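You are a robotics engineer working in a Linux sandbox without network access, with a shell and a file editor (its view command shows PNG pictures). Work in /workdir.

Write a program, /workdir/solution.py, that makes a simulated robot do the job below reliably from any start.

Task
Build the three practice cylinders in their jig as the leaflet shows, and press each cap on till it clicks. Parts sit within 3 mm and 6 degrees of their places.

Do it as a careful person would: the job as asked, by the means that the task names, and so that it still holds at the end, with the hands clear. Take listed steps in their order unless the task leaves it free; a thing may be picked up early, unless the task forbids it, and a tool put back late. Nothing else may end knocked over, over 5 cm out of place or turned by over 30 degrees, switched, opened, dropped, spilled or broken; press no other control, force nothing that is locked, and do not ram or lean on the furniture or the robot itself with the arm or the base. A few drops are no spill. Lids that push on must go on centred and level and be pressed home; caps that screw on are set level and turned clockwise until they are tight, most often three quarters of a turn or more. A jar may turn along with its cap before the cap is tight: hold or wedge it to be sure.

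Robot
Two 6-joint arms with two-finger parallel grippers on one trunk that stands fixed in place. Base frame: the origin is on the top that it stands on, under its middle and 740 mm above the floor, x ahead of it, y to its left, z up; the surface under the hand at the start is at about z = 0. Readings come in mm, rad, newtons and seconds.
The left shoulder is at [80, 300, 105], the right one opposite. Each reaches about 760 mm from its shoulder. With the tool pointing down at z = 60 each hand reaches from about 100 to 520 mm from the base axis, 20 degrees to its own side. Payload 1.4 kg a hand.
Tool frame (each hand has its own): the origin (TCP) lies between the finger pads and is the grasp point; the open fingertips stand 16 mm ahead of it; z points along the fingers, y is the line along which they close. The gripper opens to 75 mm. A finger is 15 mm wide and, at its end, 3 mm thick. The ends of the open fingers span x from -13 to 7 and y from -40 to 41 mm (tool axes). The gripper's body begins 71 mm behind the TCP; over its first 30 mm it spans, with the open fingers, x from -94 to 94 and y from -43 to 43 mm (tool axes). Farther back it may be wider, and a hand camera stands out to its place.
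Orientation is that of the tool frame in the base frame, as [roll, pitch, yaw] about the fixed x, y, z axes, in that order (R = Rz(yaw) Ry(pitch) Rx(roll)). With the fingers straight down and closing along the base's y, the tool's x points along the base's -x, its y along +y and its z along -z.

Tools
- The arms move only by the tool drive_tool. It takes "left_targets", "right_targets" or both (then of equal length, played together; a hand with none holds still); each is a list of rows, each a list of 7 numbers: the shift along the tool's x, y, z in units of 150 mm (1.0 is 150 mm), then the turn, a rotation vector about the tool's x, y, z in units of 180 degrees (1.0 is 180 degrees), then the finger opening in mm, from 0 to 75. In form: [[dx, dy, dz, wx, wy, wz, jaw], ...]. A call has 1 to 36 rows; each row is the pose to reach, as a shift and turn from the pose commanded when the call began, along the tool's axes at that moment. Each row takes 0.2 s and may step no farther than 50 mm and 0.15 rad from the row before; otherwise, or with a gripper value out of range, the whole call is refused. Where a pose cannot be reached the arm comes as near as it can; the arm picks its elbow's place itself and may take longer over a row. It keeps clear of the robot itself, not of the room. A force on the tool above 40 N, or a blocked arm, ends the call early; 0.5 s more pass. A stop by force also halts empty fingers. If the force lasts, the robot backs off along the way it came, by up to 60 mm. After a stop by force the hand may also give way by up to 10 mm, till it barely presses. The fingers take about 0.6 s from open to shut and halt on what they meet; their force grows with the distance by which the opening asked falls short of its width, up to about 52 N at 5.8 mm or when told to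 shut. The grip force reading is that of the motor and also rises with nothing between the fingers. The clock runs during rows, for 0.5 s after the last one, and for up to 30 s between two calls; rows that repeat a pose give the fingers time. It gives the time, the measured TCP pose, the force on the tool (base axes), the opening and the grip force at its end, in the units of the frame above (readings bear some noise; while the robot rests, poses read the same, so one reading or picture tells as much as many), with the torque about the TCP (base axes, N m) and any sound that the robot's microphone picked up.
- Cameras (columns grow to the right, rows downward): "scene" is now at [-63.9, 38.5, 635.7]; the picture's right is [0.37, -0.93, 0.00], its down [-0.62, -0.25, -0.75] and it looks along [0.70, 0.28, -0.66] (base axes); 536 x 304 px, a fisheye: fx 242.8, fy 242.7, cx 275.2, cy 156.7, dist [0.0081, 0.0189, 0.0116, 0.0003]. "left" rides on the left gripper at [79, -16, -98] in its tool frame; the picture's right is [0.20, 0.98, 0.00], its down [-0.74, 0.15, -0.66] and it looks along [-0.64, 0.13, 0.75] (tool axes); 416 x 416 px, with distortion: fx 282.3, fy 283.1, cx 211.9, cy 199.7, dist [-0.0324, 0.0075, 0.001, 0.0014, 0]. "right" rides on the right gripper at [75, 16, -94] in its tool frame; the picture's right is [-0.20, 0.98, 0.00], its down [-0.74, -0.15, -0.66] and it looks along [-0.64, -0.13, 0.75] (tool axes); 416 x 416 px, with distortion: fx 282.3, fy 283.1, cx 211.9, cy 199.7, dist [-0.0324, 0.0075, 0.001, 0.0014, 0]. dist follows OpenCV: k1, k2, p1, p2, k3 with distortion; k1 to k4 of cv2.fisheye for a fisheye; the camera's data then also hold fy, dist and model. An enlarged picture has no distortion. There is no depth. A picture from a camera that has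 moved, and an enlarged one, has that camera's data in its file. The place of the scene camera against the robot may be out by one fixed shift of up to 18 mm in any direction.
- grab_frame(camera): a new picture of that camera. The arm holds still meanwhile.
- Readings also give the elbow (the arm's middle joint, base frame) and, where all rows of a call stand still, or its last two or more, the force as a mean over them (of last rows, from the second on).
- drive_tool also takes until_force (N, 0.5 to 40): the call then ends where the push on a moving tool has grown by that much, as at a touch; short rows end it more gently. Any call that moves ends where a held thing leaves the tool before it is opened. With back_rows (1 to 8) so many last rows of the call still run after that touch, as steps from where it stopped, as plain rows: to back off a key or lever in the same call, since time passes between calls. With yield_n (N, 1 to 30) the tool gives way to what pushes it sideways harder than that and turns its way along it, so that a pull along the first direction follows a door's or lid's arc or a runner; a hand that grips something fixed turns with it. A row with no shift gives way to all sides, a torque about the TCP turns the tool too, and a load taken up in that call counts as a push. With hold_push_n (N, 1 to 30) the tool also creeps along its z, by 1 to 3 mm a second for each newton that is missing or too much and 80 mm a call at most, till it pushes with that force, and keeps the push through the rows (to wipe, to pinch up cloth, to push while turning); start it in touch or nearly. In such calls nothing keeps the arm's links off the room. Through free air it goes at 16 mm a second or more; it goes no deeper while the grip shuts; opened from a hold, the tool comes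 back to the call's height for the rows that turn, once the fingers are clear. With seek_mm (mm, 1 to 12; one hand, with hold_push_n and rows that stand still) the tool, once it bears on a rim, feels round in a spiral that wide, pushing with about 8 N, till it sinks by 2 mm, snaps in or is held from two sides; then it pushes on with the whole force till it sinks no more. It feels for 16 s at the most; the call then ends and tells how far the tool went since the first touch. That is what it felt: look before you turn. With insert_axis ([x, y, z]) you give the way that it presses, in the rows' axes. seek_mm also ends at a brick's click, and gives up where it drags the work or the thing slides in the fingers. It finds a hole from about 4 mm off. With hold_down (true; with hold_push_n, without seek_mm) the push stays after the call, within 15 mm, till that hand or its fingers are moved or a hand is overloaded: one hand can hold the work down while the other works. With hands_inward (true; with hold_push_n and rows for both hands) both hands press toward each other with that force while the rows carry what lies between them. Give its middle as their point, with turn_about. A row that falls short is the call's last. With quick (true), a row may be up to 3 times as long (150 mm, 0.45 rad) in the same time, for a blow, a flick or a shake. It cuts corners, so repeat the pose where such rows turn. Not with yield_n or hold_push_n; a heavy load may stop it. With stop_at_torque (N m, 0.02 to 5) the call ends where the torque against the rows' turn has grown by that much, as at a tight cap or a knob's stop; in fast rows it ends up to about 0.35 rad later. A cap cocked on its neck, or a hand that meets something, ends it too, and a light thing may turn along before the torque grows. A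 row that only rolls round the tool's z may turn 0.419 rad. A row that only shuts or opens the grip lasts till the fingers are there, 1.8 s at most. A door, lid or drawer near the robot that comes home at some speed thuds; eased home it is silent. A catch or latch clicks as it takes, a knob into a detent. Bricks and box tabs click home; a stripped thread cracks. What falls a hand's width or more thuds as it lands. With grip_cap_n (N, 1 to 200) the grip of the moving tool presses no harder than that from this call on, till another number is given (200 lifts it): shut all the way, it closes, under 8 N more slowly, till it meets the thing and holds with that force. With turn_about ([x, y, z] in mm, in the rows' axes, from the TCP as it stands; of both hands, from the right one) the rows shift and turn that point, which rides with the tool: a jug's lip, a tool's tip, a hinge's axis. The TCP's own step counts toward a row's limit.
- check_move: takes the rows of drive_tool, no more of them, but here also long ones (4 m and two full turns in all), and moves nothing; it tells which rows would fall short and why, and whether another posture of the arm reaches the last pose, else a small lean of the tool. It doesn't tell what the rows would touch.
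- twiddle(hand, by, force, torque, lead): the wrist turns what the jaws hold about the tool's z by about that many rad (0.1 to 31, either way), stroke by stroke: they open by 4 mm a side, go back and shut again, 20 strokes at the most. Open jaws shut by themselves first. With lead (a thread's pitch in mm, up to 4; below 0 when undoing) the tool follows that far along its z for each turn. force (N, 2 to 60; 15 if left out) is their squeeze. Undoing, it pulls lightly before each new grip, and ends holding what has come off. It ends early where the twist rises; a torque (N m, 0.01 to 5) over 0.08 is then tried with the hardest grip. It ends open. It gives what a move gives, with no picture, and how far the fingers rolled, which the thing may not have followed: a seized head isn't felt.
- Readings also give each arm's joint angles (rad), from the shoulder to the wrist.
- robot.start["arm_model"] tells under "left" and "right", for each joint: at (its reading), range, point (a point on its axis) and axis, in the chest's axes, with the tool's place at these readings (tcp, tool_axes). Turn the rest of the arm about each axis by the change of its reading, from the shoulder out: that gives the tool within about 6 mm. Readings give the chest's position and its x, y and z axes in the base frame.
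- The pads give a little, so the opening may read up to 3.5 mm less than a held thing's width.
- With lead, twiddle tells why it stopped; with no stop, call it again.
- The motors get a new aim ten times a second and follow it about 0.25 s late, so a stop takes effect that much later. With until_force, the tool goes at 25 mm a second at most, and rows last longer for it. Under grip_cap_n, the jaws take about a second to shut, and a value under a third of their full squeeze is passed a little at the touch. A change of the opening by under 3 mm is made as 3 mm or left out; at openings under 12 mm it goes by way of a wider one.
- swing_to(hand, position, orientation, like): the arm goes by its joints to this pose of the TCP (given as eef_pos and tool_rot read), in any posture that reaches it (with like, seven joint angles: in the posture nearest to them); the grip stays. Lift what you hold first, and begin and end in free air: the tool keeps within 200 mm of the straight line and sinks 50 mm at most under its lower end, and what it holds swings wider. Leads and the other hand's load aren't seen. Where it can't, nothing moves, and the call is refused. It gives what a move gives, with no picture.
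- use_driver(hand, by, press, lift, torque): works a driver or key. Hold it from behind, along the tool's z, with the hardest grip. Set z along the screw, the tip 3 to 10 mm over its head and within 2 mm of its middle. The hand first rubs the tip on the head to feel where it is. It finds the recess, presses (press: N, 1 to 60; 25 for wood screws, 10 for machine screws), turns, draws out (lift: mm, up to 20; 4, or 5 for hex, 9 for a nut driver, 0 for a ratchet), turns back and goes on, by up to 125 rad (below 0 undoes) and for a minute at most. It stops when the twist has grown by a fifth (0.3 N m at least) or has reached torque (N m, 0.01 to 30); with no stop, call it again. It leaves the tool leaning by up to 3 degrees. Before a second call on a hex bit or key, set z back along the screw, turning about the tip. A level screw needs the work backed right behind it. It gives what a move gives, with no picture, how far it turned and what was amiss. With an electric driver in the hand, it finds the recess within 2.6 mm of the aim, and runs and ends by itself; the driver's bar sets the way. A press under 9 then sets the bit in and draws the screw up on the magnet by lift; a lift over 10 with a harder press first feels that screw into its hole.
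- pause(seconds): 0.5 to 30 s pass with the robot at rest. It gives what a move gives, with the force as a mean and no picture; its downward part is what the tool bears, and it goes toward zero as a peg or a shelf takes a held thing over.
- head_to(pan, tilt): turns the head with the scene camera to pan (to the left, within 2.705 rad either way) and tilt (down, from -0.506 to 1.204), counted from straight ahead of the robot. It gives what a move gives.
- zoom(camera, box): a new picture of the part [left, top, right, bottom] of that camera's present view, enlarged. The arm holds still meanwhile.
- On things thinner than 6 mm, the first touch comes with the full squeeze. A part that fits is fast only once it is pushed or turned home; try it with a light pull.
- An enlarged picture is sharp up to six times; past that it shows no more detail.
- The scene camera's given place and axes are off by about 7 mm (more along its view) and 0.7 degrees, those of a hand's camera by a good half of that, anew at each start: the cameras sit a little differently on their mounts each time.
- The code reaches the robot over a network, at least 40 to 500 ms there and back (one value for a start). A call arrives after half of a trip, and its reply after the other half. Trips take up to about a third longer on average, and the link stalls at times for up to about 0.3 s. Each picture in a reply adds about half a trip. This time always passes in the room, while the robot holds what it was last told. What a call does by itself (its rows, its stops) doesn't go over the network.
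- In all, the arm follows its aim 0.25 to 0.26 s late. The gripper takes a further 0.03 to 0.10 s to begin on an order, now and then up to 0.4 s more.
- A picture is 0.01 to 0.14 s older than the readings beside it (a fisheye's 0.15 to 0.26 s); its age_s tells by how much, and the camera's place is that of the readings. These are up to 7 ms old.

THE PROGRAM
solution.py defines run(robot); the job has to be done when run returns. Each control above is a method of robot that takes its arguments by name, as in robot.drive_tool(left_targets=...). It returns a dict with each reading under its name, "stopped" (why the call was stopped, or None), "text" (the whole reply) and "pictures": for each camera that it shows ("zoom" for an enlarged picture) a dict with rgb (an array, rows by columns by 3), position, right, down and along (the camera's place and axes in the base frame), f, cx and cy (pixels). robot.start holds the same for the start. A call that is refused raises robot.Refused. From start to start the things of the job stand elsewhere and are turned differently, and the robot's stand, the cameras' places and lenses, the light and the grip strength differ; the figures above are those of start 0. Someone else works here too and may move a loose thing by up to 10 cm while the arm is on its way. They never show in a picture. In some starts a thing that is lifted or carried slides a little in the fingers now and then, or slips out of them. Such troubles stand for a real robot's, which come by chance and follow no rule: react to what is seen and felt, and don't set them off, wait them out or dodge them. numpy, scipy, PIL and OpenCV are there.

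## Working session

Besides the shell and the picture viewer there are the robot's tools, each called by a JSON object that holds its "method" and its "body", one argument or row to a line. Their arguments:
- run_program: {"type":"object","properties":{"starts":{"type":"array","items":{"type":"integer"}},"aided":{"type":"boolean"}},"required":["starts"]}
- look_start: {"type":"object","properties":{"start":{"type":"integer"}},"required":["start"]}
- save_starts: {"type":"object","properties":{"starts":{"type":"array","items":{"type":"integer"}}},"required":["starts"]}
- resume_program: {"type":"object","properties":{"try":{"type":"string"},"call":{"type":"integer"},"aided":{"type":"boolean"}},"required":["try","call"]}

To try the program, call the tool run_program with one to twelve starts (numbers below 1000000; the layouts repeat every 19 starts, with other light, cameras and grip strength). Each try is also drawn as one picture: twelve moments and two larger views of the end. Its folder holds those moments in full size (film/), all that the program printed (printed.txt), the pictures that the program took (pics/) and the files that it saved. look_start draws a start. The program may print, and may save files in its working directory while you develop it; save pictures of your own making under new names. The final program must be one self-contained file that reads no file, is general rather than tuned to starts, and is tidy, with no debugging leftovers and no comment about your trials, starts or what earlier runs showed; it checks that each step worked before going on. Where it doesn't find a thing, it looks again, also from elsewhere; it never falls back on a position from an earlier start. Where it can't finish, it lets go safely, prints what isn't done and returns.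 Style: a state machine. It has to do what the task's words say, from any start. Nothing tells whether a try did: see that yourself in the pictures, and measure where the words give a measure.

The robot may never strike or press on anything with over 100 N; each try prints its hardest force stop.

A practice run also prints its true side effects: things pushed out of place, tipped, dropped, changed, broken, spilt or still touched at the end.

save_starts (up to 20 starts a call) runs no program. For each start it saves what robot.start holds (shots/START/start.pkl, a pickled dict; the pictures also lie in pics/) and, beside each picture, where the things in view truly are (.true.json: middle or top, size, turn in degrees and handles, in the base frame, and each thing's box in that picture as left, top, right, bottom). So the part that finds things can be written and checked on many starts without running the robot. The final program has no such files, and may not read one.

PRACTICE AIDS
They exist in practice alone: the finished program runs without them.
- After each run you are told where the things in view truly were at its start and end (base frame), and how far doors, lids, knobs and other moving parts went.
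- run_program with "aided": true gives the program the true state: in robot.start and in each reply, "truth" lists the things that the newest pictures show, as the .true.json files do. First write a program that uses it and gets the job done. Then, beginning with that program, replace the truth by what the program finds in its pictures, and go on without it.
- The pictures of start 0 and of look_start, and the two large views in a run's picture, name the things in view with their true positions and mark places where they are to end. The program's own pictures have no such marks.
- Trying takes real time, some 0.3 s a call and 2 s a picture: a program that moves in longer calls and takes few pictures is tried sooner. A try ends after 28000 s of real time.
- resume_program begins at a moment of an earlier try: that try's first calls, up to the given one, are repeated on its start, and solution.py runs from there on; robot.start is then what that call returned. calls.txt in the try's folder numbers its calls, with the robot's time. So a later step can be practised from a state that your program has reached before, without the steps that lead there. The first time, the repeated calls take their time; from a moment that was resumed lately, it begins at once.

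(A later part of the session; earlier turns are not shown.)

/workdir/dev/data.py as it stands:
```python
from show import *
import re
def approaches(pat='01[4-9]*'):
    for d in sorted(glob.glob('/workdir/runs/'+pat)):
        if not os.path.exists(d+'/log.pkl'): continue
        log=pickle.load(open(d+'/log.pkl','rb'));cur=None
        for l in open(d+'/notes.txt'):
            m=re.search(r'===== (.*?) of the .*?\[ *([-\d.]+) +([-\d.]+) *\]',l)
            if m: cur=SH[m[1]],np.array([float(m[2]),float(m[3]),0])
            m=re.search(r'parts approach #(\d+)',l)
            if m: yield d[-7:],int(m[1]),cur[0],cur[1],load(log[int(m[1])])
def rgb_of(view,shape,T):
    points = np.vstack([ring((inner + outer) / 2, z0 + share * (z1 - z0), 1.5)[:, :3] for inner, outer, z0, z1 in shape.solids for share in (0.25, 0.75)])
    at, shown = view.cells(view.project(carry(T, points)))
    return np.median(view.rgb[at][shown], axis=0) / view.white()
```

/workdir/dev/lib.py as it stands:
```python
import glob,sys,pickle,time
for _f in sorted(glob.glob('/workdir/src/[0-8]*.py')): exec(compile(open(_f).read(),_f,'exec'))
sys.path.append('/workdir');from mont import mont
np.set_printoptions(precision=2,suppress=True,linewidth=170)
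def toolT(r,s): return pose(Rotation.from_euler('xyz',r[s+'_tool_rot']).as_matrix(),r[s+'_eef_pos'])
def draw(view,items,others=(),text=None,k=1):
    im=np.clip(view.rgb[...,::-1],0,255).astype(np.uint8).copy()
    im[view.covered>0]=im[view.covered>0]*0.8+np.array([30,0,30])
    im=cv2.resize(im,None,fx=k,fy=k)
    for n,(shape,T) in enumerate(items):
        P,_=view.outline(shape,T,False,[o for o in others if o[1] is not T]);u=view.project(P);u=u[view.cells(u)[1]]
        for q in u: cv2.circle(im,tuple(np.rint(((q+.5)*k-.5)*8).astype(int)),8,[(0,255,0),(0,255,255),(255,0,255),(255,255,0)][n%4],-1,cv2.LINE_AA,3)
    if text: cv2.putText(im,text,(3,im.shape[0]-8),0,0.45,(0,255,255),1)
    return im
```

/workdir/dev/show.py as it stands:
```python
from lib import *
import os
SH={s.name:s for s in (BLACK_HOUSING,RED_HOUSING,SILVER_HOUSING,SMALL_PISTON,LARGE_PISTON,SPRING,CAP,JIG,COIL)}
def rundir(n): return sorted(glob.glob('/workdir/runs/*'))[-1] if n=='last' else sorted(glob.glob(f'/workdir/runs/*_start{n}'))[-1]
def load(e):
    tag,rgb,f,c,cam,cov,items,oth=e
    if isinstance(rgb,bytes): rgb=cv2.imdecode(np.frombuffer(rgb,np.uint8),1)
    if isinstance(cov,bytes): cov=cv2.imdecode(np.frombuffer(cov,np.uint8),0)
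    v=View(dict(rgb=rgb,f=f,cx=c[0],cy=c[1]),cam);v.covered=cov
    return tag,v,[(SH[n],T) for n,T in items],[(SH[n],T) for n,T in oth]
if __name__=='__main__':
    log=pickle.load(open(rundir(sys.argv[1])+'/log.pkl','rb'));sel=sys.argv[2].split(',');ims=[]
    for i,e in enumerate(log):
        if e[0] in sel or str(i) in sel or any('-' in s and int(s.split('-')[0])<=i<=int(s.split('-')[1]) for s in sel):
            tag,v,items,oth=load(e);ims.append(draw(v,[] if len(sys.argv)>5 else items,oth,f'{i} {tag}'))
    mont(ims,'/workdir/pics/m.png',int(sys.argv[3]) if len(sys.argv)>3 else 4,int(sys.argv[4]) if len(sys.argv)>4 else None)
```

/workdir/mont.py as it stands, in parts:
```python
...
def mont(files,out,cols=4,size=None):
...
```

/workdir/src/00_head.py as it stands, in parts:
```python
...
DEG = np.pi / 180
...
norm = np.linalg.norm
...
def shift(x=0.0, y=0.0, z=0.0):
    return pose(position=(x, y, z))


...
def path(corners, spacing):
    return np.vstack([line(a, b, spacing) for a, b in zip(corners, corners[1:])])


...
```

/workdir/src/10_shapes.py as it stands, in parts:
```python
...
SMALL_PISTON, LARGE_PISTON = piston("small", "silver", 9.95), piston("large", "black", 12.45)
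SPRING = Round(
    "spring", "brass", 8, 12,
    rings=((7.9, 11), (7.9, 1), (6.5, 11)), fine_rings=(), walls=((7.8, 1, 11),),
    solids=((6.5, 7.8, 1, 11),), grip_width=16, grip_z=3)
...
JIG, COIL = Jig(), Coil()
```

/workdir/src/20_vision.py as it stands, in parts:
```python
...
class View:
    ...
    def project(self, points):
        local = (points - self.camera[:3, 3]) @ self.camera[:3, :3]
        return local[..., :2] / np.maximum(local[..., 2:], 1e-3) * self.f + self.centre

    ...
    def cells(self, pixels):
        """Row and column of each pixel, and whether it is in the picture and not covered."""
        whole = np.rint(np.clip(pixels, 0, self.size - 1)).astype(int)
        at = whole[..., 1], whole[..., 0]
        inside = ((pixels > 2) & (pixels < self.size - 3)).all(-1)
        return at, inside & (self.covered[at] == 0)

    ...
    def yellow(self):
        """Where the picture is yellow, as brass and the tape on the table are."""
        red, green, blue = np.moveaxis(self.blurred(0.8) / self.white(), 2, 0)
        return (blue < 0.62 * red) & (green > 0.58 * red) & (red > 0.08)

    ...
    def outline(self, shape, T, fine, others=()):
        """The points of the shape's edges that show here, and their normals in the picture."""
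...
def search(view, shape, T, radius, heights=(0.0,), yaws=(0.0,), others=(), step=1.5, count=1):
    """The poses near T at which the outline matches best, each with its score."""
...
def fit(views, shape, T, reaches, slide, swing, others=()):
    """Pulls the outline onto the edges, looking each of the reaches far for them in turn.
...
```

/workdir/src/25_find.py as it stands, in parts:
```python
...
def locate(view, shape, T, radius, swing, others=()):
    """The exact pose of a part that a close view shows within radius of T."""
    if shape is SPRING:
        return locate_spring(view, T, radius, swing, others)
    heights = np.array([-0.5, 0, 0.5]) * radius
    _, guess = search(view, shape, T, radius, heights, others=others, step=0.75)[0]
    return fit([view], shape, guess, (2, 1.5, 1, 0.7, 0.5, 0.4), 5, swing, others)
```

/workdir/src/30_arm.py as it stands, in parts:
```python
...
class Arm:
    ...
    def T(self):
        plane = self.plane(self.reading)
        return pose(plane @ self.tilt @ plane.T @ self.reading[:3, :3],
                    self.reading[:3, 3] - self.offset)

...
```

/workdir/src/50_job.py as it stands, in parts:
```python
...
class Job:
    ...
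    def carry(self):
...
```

```bash
cd /workdir; grep -h "spot \[" runs/01[2-9]*/notes.txt | cut -c1-170; grep -A12 "hemmed" runs/017_start49/notes.txt | grep "=====\|restance" | cut -c1-170;  grep -B9 "hemmed" runs/017_start49/notes.txt | grep "=====\|blocked"| cut -c1-170; sed -n 392,410p runs/017_start62/notes.txt | cut -c1-150; cd dev; python3 show.py 49 74,30,31 3 416
```

```text
[342] ===== spring of the black cylinder [ 124.1 -248.8] right [-10.   44.5  59.5] 0.00 cost 10.09 spot [ 210. -100.    0.]
[342] ===== spring of the black cylinder [ 124.1 -248.8] right [-10.   14.5  59.5] 0.00 cost 10.34 spot [ 210. -100.    0.]
[342] ===== spring of the black cylinder [ 124.1 -248.8] right [-10.   89.5  59.5] 0.00 cost 10.67 spot [ 210. -100.    0.]
[342] ===== spring of the black cylinder [ 124.1 -248.8] right [-10.   74.5  59.5] 0.00 cost 10.91 spot [ 210. -100.    0.]
[342] ===== spring of the black cylinder [ 124.1 -248.8] right [-10.  -30.5  59.5] 0.00 cost 10.99 spot [ 210. -100.    0.]
[342] ===== spring of the black cylinder [ 124.1 -248.8] right [-20.   89.5  59.5] 0.00 cost 10.78 spot [ 190. -180.    0.]
[342] ===== spring of the black cylinder [ 124.1 -248.8] right [-10.  -15.5  59.5] 0.00 cost 11.12 spot [ 210. -100.    0.]
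[356] ===== spring of the black cylinder [ 126.6 -249.8] right [-10.   14.5  59.5] 0.00 cost 10.11 spot [ 210. -100.    0.]
[356] ===== spring of the black cylinder [ 126.6 -249.8] right [-10.   44.5  59.5] 0.00 cost 10.26 spot [ 210. -100.    0.]
[356] ===== spring of the black cylinder [ 126.6 -249.8] right [-10.   89.5  59.5] 0.00 cost 10.73 spot [ 210. -100.    0.]
[356] ===== spring of the black cylinder [ 126.6 -249.8] right [-10.   74.5  59.5] 0.00 cost 10.92 spot [ 210. -100.    0.]
[356] ===== spring of the black cylinder [ 126.6 -249.8] right [-10.  -30.5  59.5] 0.00 cost 11.01 spot [ 210. -100.    0.]
[356] ===== spring of the black cylinder [ 126.6 -249.8] right [-20.   89.5  59.5] 0.00 cost 10.66 spot [ 190. -180.    0.]
[356] ===== spring of the black cylinder [ 126.6 -249.8] right [-10.   29.5  59.5] 0.00 cost 11.17 spot [ 210. -100.    0.]
[356] ===== spring of the black cylinder [ 126.6 -249.8] right [-10.  -15.5  59.5] 0.00 cost 11.18 spot [ 210. -100.    0.]
[380] ===== spring of the black cylinder [ 125.4 -249.2] right [-10.   44.5  59.5] 0.00 cost 10.13 spot [ 210. -100.    0.]
[380] ===== spring of the black cylinder [ 125.4 -249.2] right [-10.   14.5  59.5] 0.00 cost 10.55 spot [ 210. -100.    0.]
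[380] ===== spring of the black cylinder [ 125.4 -249.2] right [-10.   89.5  59.5] 0.00 cost 11.00 spot [ 210. -100.    0.]
[380] ===== spring of the black cylinder [ 125.4 -249.2] right [-10.   29.5  59.5] 0.00 cost 11.16 spot [ 210. -100.    0.]
[380] ===== spring of the black cylinder [ 125.4 -249.2] right [-10.   74.5  59.5] 0.00 cost 11.24 spot [ 210. -100.    0.]
[380] ===== spring of the black cylinder [ 125.4 -249.2] right [-10.  -30.5  59.5] 0.00 cost 11.29 spot [ 210. -100.    0.]
[380] ===== spring of the black cylinder [ 125.4 -249.2] right [-10.  -15.5  59.5] 0.00 cost 11.35 spot [ 210. -100.    0.]
[400] ===== spring of the black cylinder [ 124.  -248.6] right [-10.   44.5  59.5] 0.00 cost 10.28 spot [ 210. -100.    0.]
[400] ===== spring of the black cylinder [ 124.  -248.6] right [-10.   14.5  59.5] 0.00 cost 10.76 spot [ 210. -100.    0.]
[400] ===== spring of the black cylinder [ 124.  -248.6] right [-10.   89.5  59.5] 0.00 cost 11.00 spot [ 210. -100.    0.]
[400] ===== spring of the black cylinder [ 124.  -248.6] right [-10.   29.5  59.5] 0.00 cost 11.13 spot [ 210. -100.    0.]
[400] ===== spring of the black cylinder [ 124.  -248.6] right [-10.   74.5  59.5] 0.00 cost 11.30 spot [ 210. -100.    0.]
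[400] ===== spring of the black cylinder [ 124.  -248.6] right [-10.  -30.5  59.5] 0.00 cost 11.31 spot [ 210. -100.    0.]
[400] ===== spring of the black cylinder [ 124.  -248.6] right [-10.  -15.5  59.5] 0.00 cost 11.32 spot [ 210. -100.    0.]
[400] ===== spring of the black cylinder [ 124.  -248.6] right [-10.   59.5  59.5] 0.00 cost 11.58 spot [ 210. -100.    0.]
[400] ===== spring of the black cylinder [ 124.  -248.6] right [30.  29.5 29.5] 0.00 cost 11.64 spot [ 430. -100.    0.]
[400] ===== spring of the black cylinder [ 124.  -248.6] right [-20.  -30.5  59.5] 0.00 cost 11.31 spot [ 190. -180.    0.]
[400] ===== spring of the black cylinder [ 124.  -248.6] right [-20.   89.5  59.5] 0.00 cost 11.39 spot [ 190. -180.    0.]
[400] ===== spring of the black cylinder [ 124.  -248.6] right [-10.   -0.5  59.5] 0.00 cost 11.79 spot [ 210. -100.    0.]
[400] ===== spring of the black cylinder [ 124.  -248.6] right [-10.  104.5  59.5] 0.00 cost 11.80 spot [ 210. -100.    0.]
[400] ===== spring of the black cylinder [ 124.  -248.6] right [-10.  -45.5  59.5] 0.00 cost 12.17 spot [ 210. -100.    0.]
[400] ===== spring of the black cylinder [ 124.  -248.6] right [30.  14.5 29.5] 0.00 cost 12.23 spot [ 430. -100.    0.]
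[400] ===== spring of the black cylinder [ 124.  -248.6] right [-20.  104.5  59.5] 0.00 cost 12.27 spot [ 190. -180.    0.]
[400] ===== spring of the black cylinder [ 124.  -248.6] right [-20.  -15.5  59.5] 0.00 cost 12.87 spot [ 190. -180.    0.]
[419]  restance spring of the black cylinder [ 124.  -248.6] right [-20.  -15.5  59.5] 0.00 cost 12.37 spot [ 190. -180.    0.]
[356] ===== cap of the silver cylinder [ 143.1 -277.3] right [-10.   60.5  60.5] 0.00 cost 11.02 spot [210. -80.   0.]
[356] ===== cap of the silver cylinder [ 143.1 -277.3] right [-10.  -14.5  60.5] 0.00 cost 11.10 spot [210. -80.   0.]
[374] ===== cap of the silver cylinder [ 143.2 -276.8] right [-10.   30.5  60.5] 0.00 cost 10.83 spot [210. -80.   0.]
[374] ===== cap of the silver cylinder [ 143.2 -276.8] right [-10.    0.5  60.5] 0.00 cost 11.39 spot [210. -80.   0.]
[374] ===== cap of the silver cylinder [ 143.2 -276.8] right [-10.  -44.5  60.5] 0.00 cost 12.28 spot [210. -80.   0.]
[374] ===== cap of the silver cylinder [ 143.2 -276.8] right [-20.  -29.5  15.5] 0.00 cost 12.48 spot [ 230. -160.    0.]
[400] ===== cap of the silver cylinder [ 142.7 -277.6] right [-10.   30.5  60.5] 0.00 cost 10.52 spot [210. -80.   0.]
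[400] ===== cap of the silver cylinder [ 142.7 -277.6] right [-10.    0.5  60.5] 0.00 cost 10.90 spot [210. -80.   0.]
[400] ===== cap of the silver cylinder [ 142.7 -277.6] right [-20.   30.5  15.5] 0.00 cost 12.84 spot [ 230. -160.    0.]
[400] ===== cap of the silver cylinder [ 142.7 -277.6] right [-20.  -29.5  15.5] 0.00 cost 12.94 spot [ 230. -160.    0.]
[424] ===== cap of the silver cylinder [ 143. -277.] right [-10.   30.5  60.5] 0.00 cost 10.68 spot [210. -80.   0.]
[424] ===== cap of the silver cylinder [ 143. -277.] right [-10.    0.5  60.5] 0.00 cost 11.09 spot [210. -80.   0.]
[424] ===== cap of the silver cylinder [ 143. -277.] right [-20.  -29.5  15.5] 0.00 cost 12.68 spot [ 230. -160.    0.]
[449] ===== cap of the silver cylinder [ 143.2 -276.7] right [-10.   30.5  60.5] 0.00 cost 10.61 spot [210. -80.   0.]
[449] ===== cap of the silver cylinder [ 143.2 -276.7] right [-10.    0.5  60.5] 0.00 cost 11.06 spot [210. -80.   0.]
[449] ===== cap of the silver cylinder [ 143.2 -276.7] right [-20.  -29.5  15.5] 0.00 cost 12.61 spot [ 230. -160.    0.]
[474] ===== cap of the silver cylinder [ 142.7 -277.6] right [-10.   30.5  60.5] 0.00 cost 10.48 spot [210. -80.   0.]
[474] ===== cap of the silver cylinder [ 142.7 -277.6] right [-10.    0.5  60.5] 0.00 cost 10.90 spot [210. -80.   0.]
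[474] ===== cap of the silver cylinder [ 142.7 -277.6] right [-20.   30.5  15.5] 0.00 cost 12.77 spot [ 230. -160.    0.]
[474] ===== cap of the silver cylinder [ 142.7 -277.6] right [-20.  -29.5  15.5] 0.00 cost 12.87 spot [ 230. -160.    0.]
[241] ===== large piston of the red cylinder [145.  227.9] left [-10.   14.1 -15.9] 0.00 cost 9.24 spot [290. 140.   0.]
[241] ===== large piston of the red cylinder [145.  227.9] left [-10.   29.1 -15.9] 0.00 cost 9.71 spot [290. 140.   0.]
[241] ===== large piston of the red cylinder [145.  227.9] left [-10.  -90.9 -15.9] 0.00 cost 10.38 spot [290. 140.   0.]
[241] ===== large piston of the red cylinder [145.  227.9] left [-10.   -0.9 -15.9] 0.00 cost 10.73 spot [290. 140.   0.]
[267]  restance large piston of the red cylinder [145.  227.9] left [-10.  -15.9 -15.9] 0.00 cost 12.53 spot [290. 140.   0.]
[88] ===== silver housing of the silver cylinder [382.2 225.9] left [ 10.  -14.7 -44.7] 0.00 cost 0.02 spot [290.  60.   0.]
[107]  restance silver housing of the silver cylinder [382.2 225.9] left [ 10.  -14.7 -44.7] 0.00 cost 0.01 spot [290.  60.   0.]
[103] ===== silver housing of the silver cylinder [368.4 147.6] left [ 10.  -30.2 -60.2] 0.00 cost 0.02 spot [230.  40.   0.]
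[126] ===== silver housing of the silver cylinder [369.3 148.6] left [ 10.  -30.2 -60.2] 0.00 cost 0.02 spot [190. 100.   0.]
[370] ===== spring of the black cylinder [ 126.7 -251.4] right [-10.  -14.6  60.4] 0.00 cost 8.94 spot [ 190. -100.    0.]
[389] ===== spring of the black cylinder [ 126.2 -251.3] right [-20.  -14.6  75.4] 0.00 cost 11.12 spot [ 190. -180.    0.]
[417]  restance spring of the black cylinder [ 126.2 -251.3] right [-20.  -14.6  75.4] 0.00 cost 11.33 spot [ 190. -180.    0.]
[366] ===== cap of the black cylinder [ 148.3 -260.2] right [-10.  -14.6  60.4] 0.00 cost 7.35 spot [210. -80.   0.]
[382]  restance cap of the black cylinder [ 148.3 -260.2] right [-10.  -14.6  60.4] 0.00 cost 10.66 spot [210. -80.   0.]
[119] ===== red housing of the red cylinder [466.3 251.5] left [ 10.    0.1 -74.9] 0.00 cost 0.02 spot [ 190. -100.    0.]
[150]  restance red housing of the red cylinder [466.3 251.5] left [ 10.    0.1 -74.9] 0.00 cost 0.02 spot [ 190. -100.    0.]
[303] ===== large piston of the silver cylinder [351.7 152.2] left [ 10.  -29.9 -74.9] 0.00 cost 0.02 spot [ 190. -100.    0.]
[326]  restance large piston of the silver cylinder [351.7 152.2] left [ 10.  -29.9 -74.9] 0.00 cost 0.02 spot [ 190. -100.    0.]
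[321] ===== spring of the black cylinder [ 593.3 -137.6] right [30.   0.4 60.4] 0.00 cost 6.42 spot [210.   0.   0.]
[339]  restance spring of the black cylinder [ 593.3 -137.6] right [30.   0.4 60.4] 0.00 cost 6.91 spot [210.   0.   0.]
[192] ===== large piston of the red cylinder [145.9 226.3] left [-10.    0.4 -44.6] 0.00 cost 3.03 spot [210. 160.   0.]
[204]  restance large piston of the red cylinder [145.9 226.3] left [-10.    0.4 -44.6] 0.00 cost 4.09 spot [210. 160.   0.]
[123] ===== red housing of the red cylinder [618.2 159. ] left [ 40.   -0.7 -60.7] 0.00 cost 8.53 spot [210.   0.   0.]
[138]  restance red housing of the red cylinder [618.2 159. ] left [ 40.   -0.7 -60.7] 0.00 cost 8.89 spot [210.   0.   0.]
[106] ===== silver housing of the silver cylinder [378.8 157.6] left [ 10.  -29.6 -59.6] 0.00 cost 0.02 spot [230.   0.   0.]
[303] ===== large piston of the silver cylinder [351.7 152.2] left [ 10.  -29.9 -74.9] 0.00 cost 0.02 spot [ 190. -100.    0.]
[326]  restance large piston of the silver cylinder [351.7 152.2] left [ 10.  -29.9 -74.9] 0.00 cost 0.02 spot [ 190. -100.    0.]
[284] ===== large piston of the silver cylinder [350.7 150.3] right [25.  60.1  0.1] 0.00 cost 3.30 spot None
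[344]   fit #104 spring sup 0.57 21 d [-0.1  0.  -0.1]
[344]   foot [-0.3  0.9 63.8] tilt [-1.1  0.1] F [-3.5 -4.5 -1.3] steady True off [ 2.9 -9.1 -2.3]
[347]    mv hover/move 4 err [-0.  -1.1  0.6] F [0.7 1.2 1.6] w 14.60  
[347]   fit #105 jig sup 0.96 218 d [-0.1  0.3  0.1]
[347]   fit #105 spring sup 0.40 20 d [0.1 0.  0.2]
[347]   foot [-0.  -1.7 51.6] tilt [0.2 0.5] F [0.7 1.2 1.6] steady False off [ 2.9 -8.7 -2.3]
[348]    mv align/move 1 err [ 1.2  1.2 -2. ] F [-2.4 -2.2 -1.6] w 14.60  
[348]  locate measure_held #106 spring sup 1.00 cl 0.89 178 d [-0.5  0.1  0.3] tilt [0.2 0.2] brass
[350]    mv hover/move 4 err [-0.7 -1.   2. ] F [0.  1.2 1.1] w 14.60  
[350]   fit #107 jig sup 0.95 222 d [-0.1  0.2  0.1]
[350]   fit #107 spring sup 0.50 22 d [0.  0.  0.1]
[350]   foot [-0.5 -1.2 52.8] tilt [0.3 0.4] F [0.  1.2 1.1] steady False off [ 2.6 -8.5 -2.2]
[352]    mv align/move 1 err [ 0.4  1.2 -1.9] F [-1.  -2.  -2.1] w 14.60  
[352]  locate measure_held #108 spring sup 1.00 cl 0.88 180 d [ 0.7 -0.1 -0.4] tilt [0.  0.3] brass
[354]    mv hover/move 4 err [-0.8 -0.7  0.5] F [1.4 2.7 1.3] w 14.60  
[354]   fit #109 jig sup 0.96 221 d [-0.4  0.1  0. ]
[354]   fit #109 spring sup 0.45 20 d [-0.1 -0.  -0. ]
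[354]   foot [-0.5 -0.8 51.5] tilt [0.1 0.1] F [1.4 2.7 1.3] steady False off [ 2.3 -8.4 -2.1]
[355]    mv align/move 1 err [ 2.   1.2 -0.9] F [-2.4 -1.6 -1.9] w 14.60  
```

View /workdir/pics/m.png

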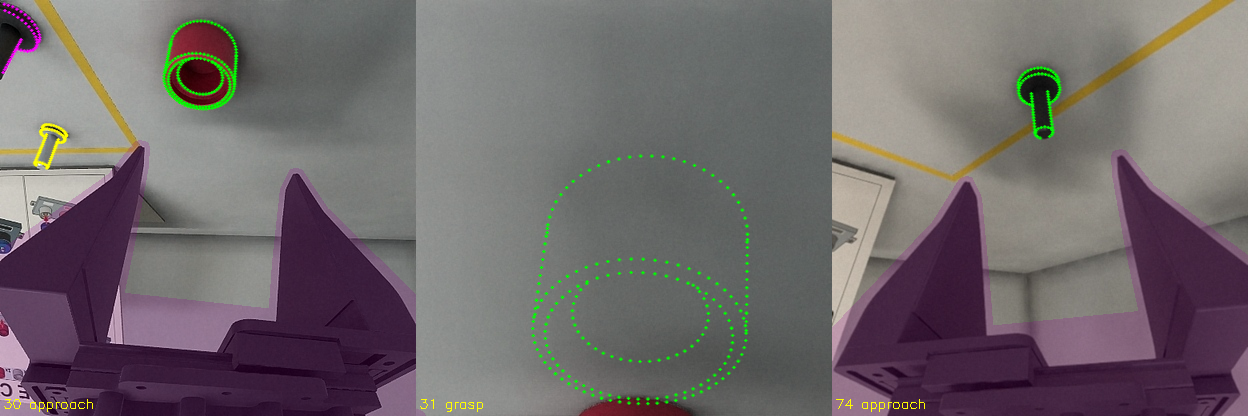

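```bash
cd /workdir/dev; cat > t_steady.py <<'E'
from data import *
R=[]
for d in sorted(glob.glob('/workdir/runs/01[67]*')):
    if not os.path.exists(d+'/log.pkl'): continue
    for e in pickle.load(open(d+'/log.pkl','rb')):
        if e[0]=='jig' and any(n=='spring' for n,_ in e[6]):
            tag,v,items,oth=load(e);T=[T for s,T in items if s is SPRING][0]
            row=[]
            for dz in (0,-1.5,-3,-6):
                S=shift(z=dz)@T
                at,sh=v.cells(v.project(carry(S,COIL.core)))
                row.append(v.yellow()[at][sh].mean() if sh.any() else -1)
            f=fit([v],COIL,T,(1,0.8,0.8),0.7,1.5*DEG)
            R.append(row+[sh.mean(),f.support,f.seen,norm((f.T-T)[:3,3]),T[2,3]])
R=np.array(R);R=R[R[:,-1]>45];print(len(R));print(np.percentile(R,[0,2,10,50,90,100],axis=0))
E
python3 t_steady.py; grep -h "off \[" ../runs/01[67]*/notes.txt | sed 's/.*off \[//; s/\]//' | awk '{print $3}' | sort -n | sed -n '1p;$p'; grep -h "locate grasp" ../runs/01[67]*/notes.txt | python3 -c "
import sys,re,numpy as np
R=[]
for l in sys.stdin:
    m=re.search(r'sup ([\d.]+) cl ([\d.]+) (\d+) d \[(.*?)\] tilt \[(.*?)\]',l);d=np.array(m[4].split(),float);R.append([float(m[1]),float(m[2]),np.hypot(*d[:2]),d[2],np.hypot(*np.array(m[5].split(),float))])
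    if R[-1][0]<.85 or abs(d[2])>7: print(l.strip())
print(np.percentile(R,[1,5,50,95,99],axis=0).round(2))"
```

```text
188
[[  0.04   0.01   0.     0.     0.43   0.72 132.     0.03  48.51]
 [  0.09   0.06   0.     0.     0.44   0.76 135.48   0.05  49.06]
 [  0.28   0.14   0.08   0.08   0.46   0.84 143.7    0.08  49.91]
 [  0.58   0.43   0.37   0.32   0.54   0.92 176.     0.15  52.03]
 [  0.75   0.57   0.5    0.46   0.64   0.97 188.3    0.26  64.32]
 [  0.88   0.75   0.68   0.53   0.74   1.   204.     0.48  67.58]]
-7.7
10.1
[138]  locate grasp #35 silver housing sup 0.70 cl 0.45 213 d [ 1.2 -1.2 -0.3] tilt [0.8 1.4] silver
[140]  locate grasp #36 silver housing sup 0.69 cl 0.39 213 d [-1.9  0.4 -1. ] tilt [-0.2  0.4] silver
[382]  locate grasp #124 cap sup 0.71 cl 0.38 114 d [ 1.  -1.6 -4.5] tilt [ 2.4 -0.2] blue
[115]  locate grasp #31 red housing sup 0.10 cl 0.05 204 d [3.8 3.5 6.7] tilt [ 0.2 -0.5] silver
[185]  locate grasp #53 small piston sup 0.84 cl 0.70 87 d [ 1.3  0.3 -1.7] tilt [-0.4 -0.6] silver
[187]  locate grasp #54 small piston sup 0.84 cl 0.69 87 d [-0.1  0.2 -0.5] tilt [-0.2 -0.2] silver
[47]  locate grasp #10 silver housing sup 0.95 cl 0.80 212 d [-3.3 -3.3  7.8] tilt [ 2.7 -0.7] silver
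[322]  locate grasp #108 spring sup 0.96 cl 0.78 227 d [-2.8  4.3  8.3] tilt [-0.4  1.6] brass
[578]  locate grasp #171 cap sup 0.56 cl 0.25 82 d [ 3.2 -2.4 12. ] tilt [ 3.5 -0.4] blue
[621]  locate grasp #187 cap sup 0.48 cl 0.36 117 d [-0.  -1.6 -6.7] tilt [-1.5  0.8] silver
[640]  locate grasp #197 cap sup 0.50 cl 0.35 117 d [ 1.1  0.7 -5.6] tilt [-0.9  1.2] silver
[659]  locate grasp #207 cap sup 0.55 cl 0.40 117 d [ 3.3  0.2 -6.2] tilt [-1.9  0.9] silver
[679]  locate grasp #217 cap sup 0.48 cl 0.35 118 d [ 1.3  1.2 -1. ] tilt [1.1 0.2] blue
[260]  locate grasp #84 spring sup 0.98 cl 0.80 261 d [ 2.6 -0.6 -7.6] tilt [5.4 2.5] brass
[218]  locate grasp #63 small piston sup 0.78 cl 0.65 88 d [-0.5 -0.5 -0.2] tilt [-0.3 -0.1] silver
[162]  locate grasp #53 small piston sup 0.77 cl 0.61 87 d [-0.8 -1.  -0.1] tilt [-0.2 -0.1] silver
[224]  locate grasp #74 spring sup 0.83 cl 0.65 130 d [ 0.4  3.7 -1. ] tilt [-1.4 -3.5] brass
[90]  locate grasp #23 silver housing sup 0.54 cl 0.31 204 d [ 3.4 -2.1 -6.3] tilt [ 0.4 -0.5] silver
[184]  locate grasp #51 small piston sup 0.78 cl 0.62 86 d [-5.6  0.6  5. ] tilt [-3.1  0.6] silver
[[ 0.55  0.36  0.1  -4.54  0.  ]
 [ 0.87  0.61  0.2  -1.2   0.14]
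 [ 0.97  0.77  0.86  0.2   0.5 ]
 [ 1.    0.86  2.86  3.56  1.95]
 [ 1.    0.9   4.46  6.51  3.53]]
```

```bash
cd /workdir/dev; cat > t_weak.py <<'E'
from data import *
ims=[]
for d in sorted(glob.glob('/workdir/runs/'+sys.argv[1])):
    if not os.path.exists(d+'/log.pkl'): continue
    log=pickle.load(open(d+'/log.pkl','rb'))
    for l in open(d+'/notes.txt'):
        m=re.search(r'locate (\w+) #(\d+) (.*?) sup ([\d.]+)',l)
        if m and float(m[4])<float(sys.argv[2]) and m[1]!='check' and 'start54' not in d:
            tag,v,items,oth=load(log[int(m[2])]);ims.append(draw(v,items,oth,f'{d[-7:]} {m[2]} {m[4]}'))
mont(ims[:12],'/workdir/pics/m.png',4,380)
E
python3 t_weak.py '01[67]*' 0.8
```

```text
(no output)
```

View /workdir/pics/m.png

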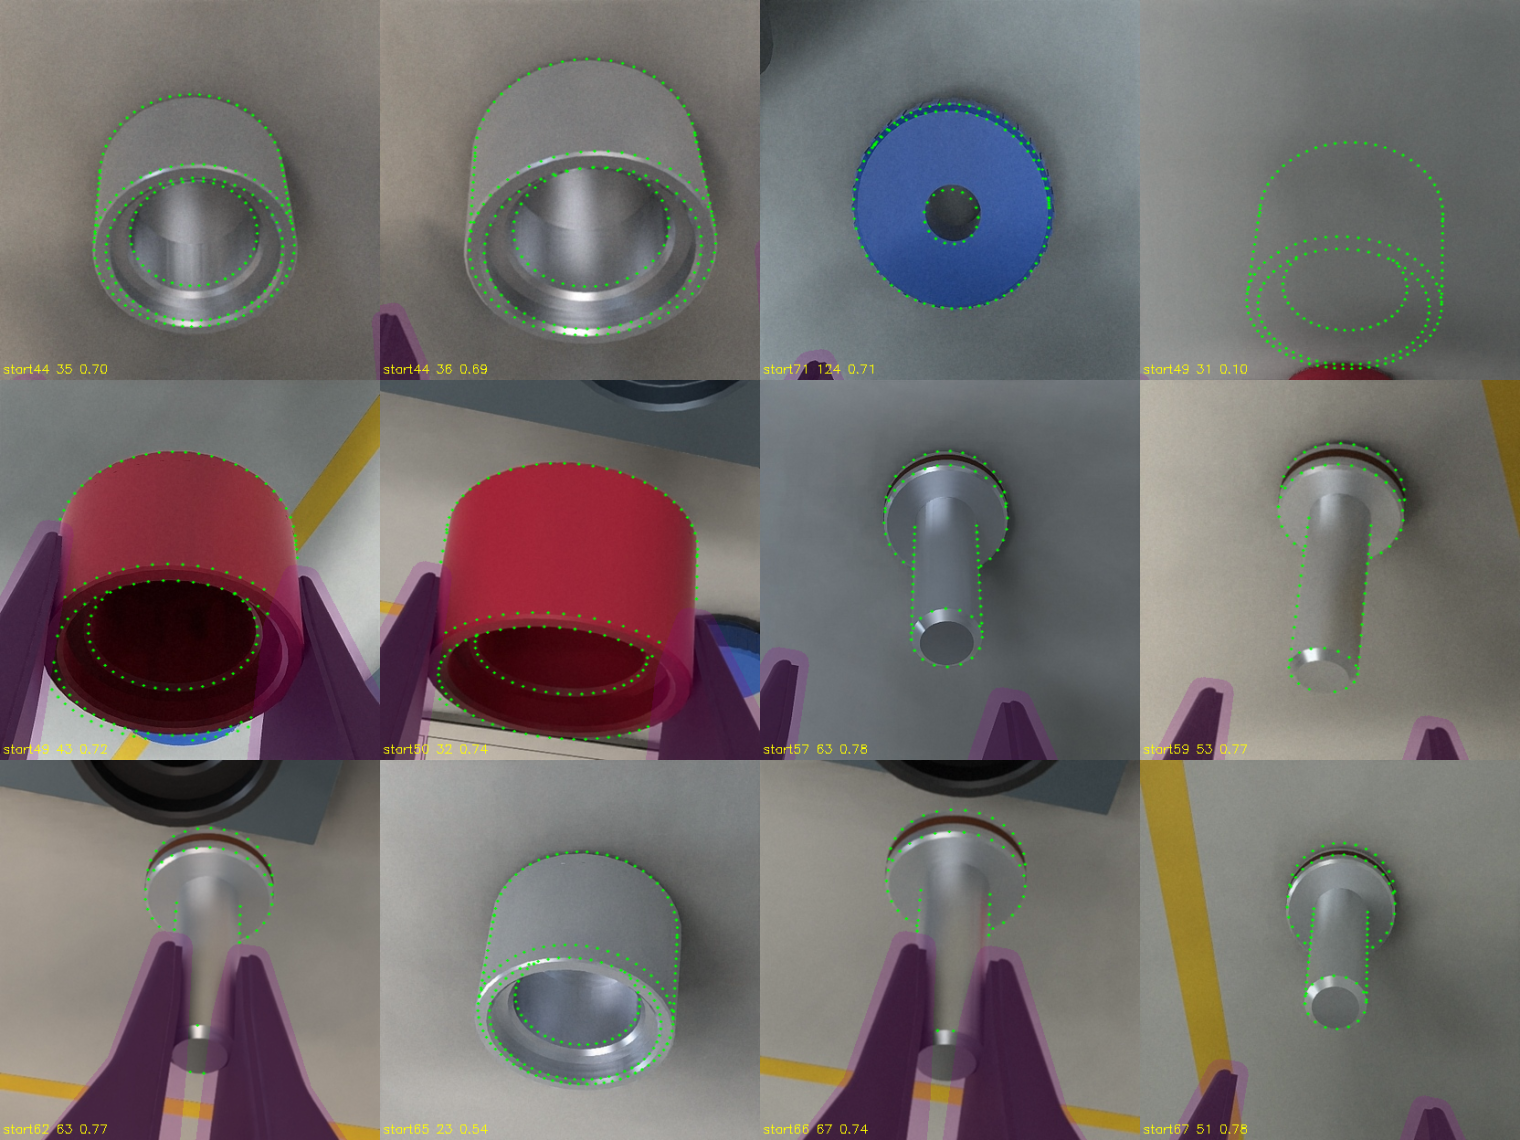

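```bash
cd /workdir; python3 - <<'E'
F='src/25_find.py';s=open(F).read()
a=s.index("    heights = np.array([-0.5, 0, 0.5]) * radius")
s=s[:a]+'''    guesses = [search(view, shape, T, radius, [share * radius], others=others, step=0.75)[0][1]
               for share in (-0.7, -0.35, 0, 0.35, 0.7)]
    return max((fit([view], shape, guess, (1.5, 1.2, 1, 0.7, 0.5, 0.4), 5, swing, others)
                for guess in guesses), key=lambda found: found.closeness)


'''
open(F,'w').write(s)
E
cd dev; cat > t_loc.py <<'E'
from data import *
R=[];t0=time.process_time()
for d in sorted(glob.glob('/workdir/runs/'+sys.argv[1])):
    if not os.path.exists(d+'/log.pkl') or 'start54' in d: continue
    log=pickle.load(open(d+'/log.pkl','rb'));first=False
    for l in open(d+'/notes.txt'):
        if l.strip().endswith('GRASP'): first=True
        m=re.search(r'locate (\w+) #(\d+) (.*?) sup ([\d.]+) cl ([\d.]+) \d+ d \[(.*?)\]',l)
        if not m: continue
        rad={'grasp':12 if first else 6,'measure_held':7,'check':2}[m[1]];first=False
        if m[3]=='spring' or m[1]=='check' or (float(m[4])>.9 and int(m[2])%6): continue
        tag,v,items,oth=load(log[int(m[2])]);T=items[0][1];T0=shift(*T[:3,3]-np.array(m[6].split(),float))
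        f=locate(v,SH[m[3]],T0,rad,(6 if m[1]=='measure_held' else 3)*DEG,oth);e=f.T[:3,3]-T[:3,3]
        R.append([f.support,f.closeness-float(m[5]),norm(e)])
        if norm(e)>1 or f.support<.8: print(d[-7:],m[1],m[2],m[3],m[4],m[5],'->',round(f.support,2),round(f.closeness,2),e.round(1),(f.T[:3,3]-T0[:3,3]).round(1))
print(len(R),(time.process_time()-t0)/len(R),np.percentile(R,[0,5,50,95,100],axis=0))
E
python3 t_loc.py '01[67]*'
```

```text
start44 grasp 35 silver housing 0.70 0.45 -> 0.92 0.78 [-0.5 -0.2  3. ] [ 0.7 -1.4  2.7]
start44 grasp 36 silver housing 0.69 0.39 -> 0.9 0.75 [-0.5 -1.   2.9] [-2.4 -0.6  1.9]
start48 grasp 72 small piston 0.87 0.43 -> 0.8 0.62 [-2.4  0.   3.5] [-3.4 -0.1  3.7]
start71 grasp 124 cap 0.71 0.38 -> 0.96 0.65 [-0.6  0.8  3.1] [ 0.4 -0.8 -1.4]
start49 grasp 31 red housing 0.10 0.05 -> 0.14 0.07 [ 2.7  0.3 -2. ] [6.5 3.8 4.7]
start49 measure_held 43 red housing 0.72 0.45 -> 0.96 0.81 [ 0.7 -1.1 -2.4] [-0.7 -0.8  1.3]
start50 measure_held 32 red housing 0.74 0.44 -> 0.95 0.83 [ 1.1  0.2 -1.5] [0.2 0.6 2. ]
start50 measure_held 44 small piston 0.83 0.64 -> 0.8 0.59 [ 0.   0.  -0.1] [ 1.2 -0.1  1.2]
start57 grasp 63 small piston 0.78 0.65 -> 0.8 0.64 [ 0.  0. -0.] [-0.5 -0.5 -0.2]
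start58 measure_held 66 large piston 0.82 0.50 -> 1.0 0.94 [ 0.2 -0.1 -1.5] [ 0.1 -0.3 -0.3]
start59 grasp 53 small piston 0.77 0.61 -> 0.78 0.61 [ 0.1 -0.1 -0.2] [-0.7 -1.1 -0.3]
start62 measure_held 63 small piston 0.77 0.53 -> 0.94 0.64 [ 3.9  0.6 -4.2] [ 4.4  0.8 -3.8]
start65 grasp 23 silver housing 0.54 0.31 -> 0.75 0.52 [-3.1  1.6  4.4] [ 0.3 -0.5 -1.9]
start66 measure_held 67 small piston 0.74 0.55 -> 0.92 0.62 [ 3.1  0.6 -2.7] [ 2.8 -0.  -2.4]
start67 grasp 51 small piston 0.78 0.62 -> 0.78 0.61 [-0. -0.  0.] [-5.6  0.6  5. ]
start67 measure_held 53 small piston 0.78 0.62 -> 0.76 0.63 [-0.1 -0.   0.1] [-0.8  0.8  0.4]
start67 measure_held 141 cap 0.79 0.64 -> 0.77 0.62 [ 0.1 -0.  -0.1] [ 0.3 -0.   1.7]
166 0.2717844341084337 [[ 0.14 -0.08  0.  ]
 [ 0.81 -0.03  0.01]
 [ 0.92  0.    0.06]
 [ 0.99  0.1   2.53]
 [ 1.    0.44  5.77]]
```

```bash
cd /workdir/dev; cat > t_v.py <<'E'
from data import *
ims=[]
for n,i in ((62,63),(66,67),(48,72)):
    tag,v,items,oth=load(pickle.load(open(rundir(n)+'/log.pkl','rb'))[i]);T=items[0][1]
    f=locate(v,SMALL_PISTON,T,7,6*DEG)
    for S in (None,T,f.T):
        im=cv2.resize(np.clip(v.rgb[...,::-1]*1.6-80,0,255).astype(np.uint8),None,fx=2,fy=2)
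        if S is not None:
            P,_=v.outline(SMALL_PISTON,S,True);u=v.project(P);u=u[v.cells(u)[1]]
            for q in u: cv2.circle(im,tuple(np.rint(((q+.5)*2-.5)*8).astype(int)),8,(0,255,0),-1,cv2.LINE_AA,3)
        ims.append(im[100:750,230:630] if n!=48 else im[100:750,200:600])
mont(ims,'/workdir/pics/m.png',5,None)
E
python3 t_v.py
```

```text
(no output)
```

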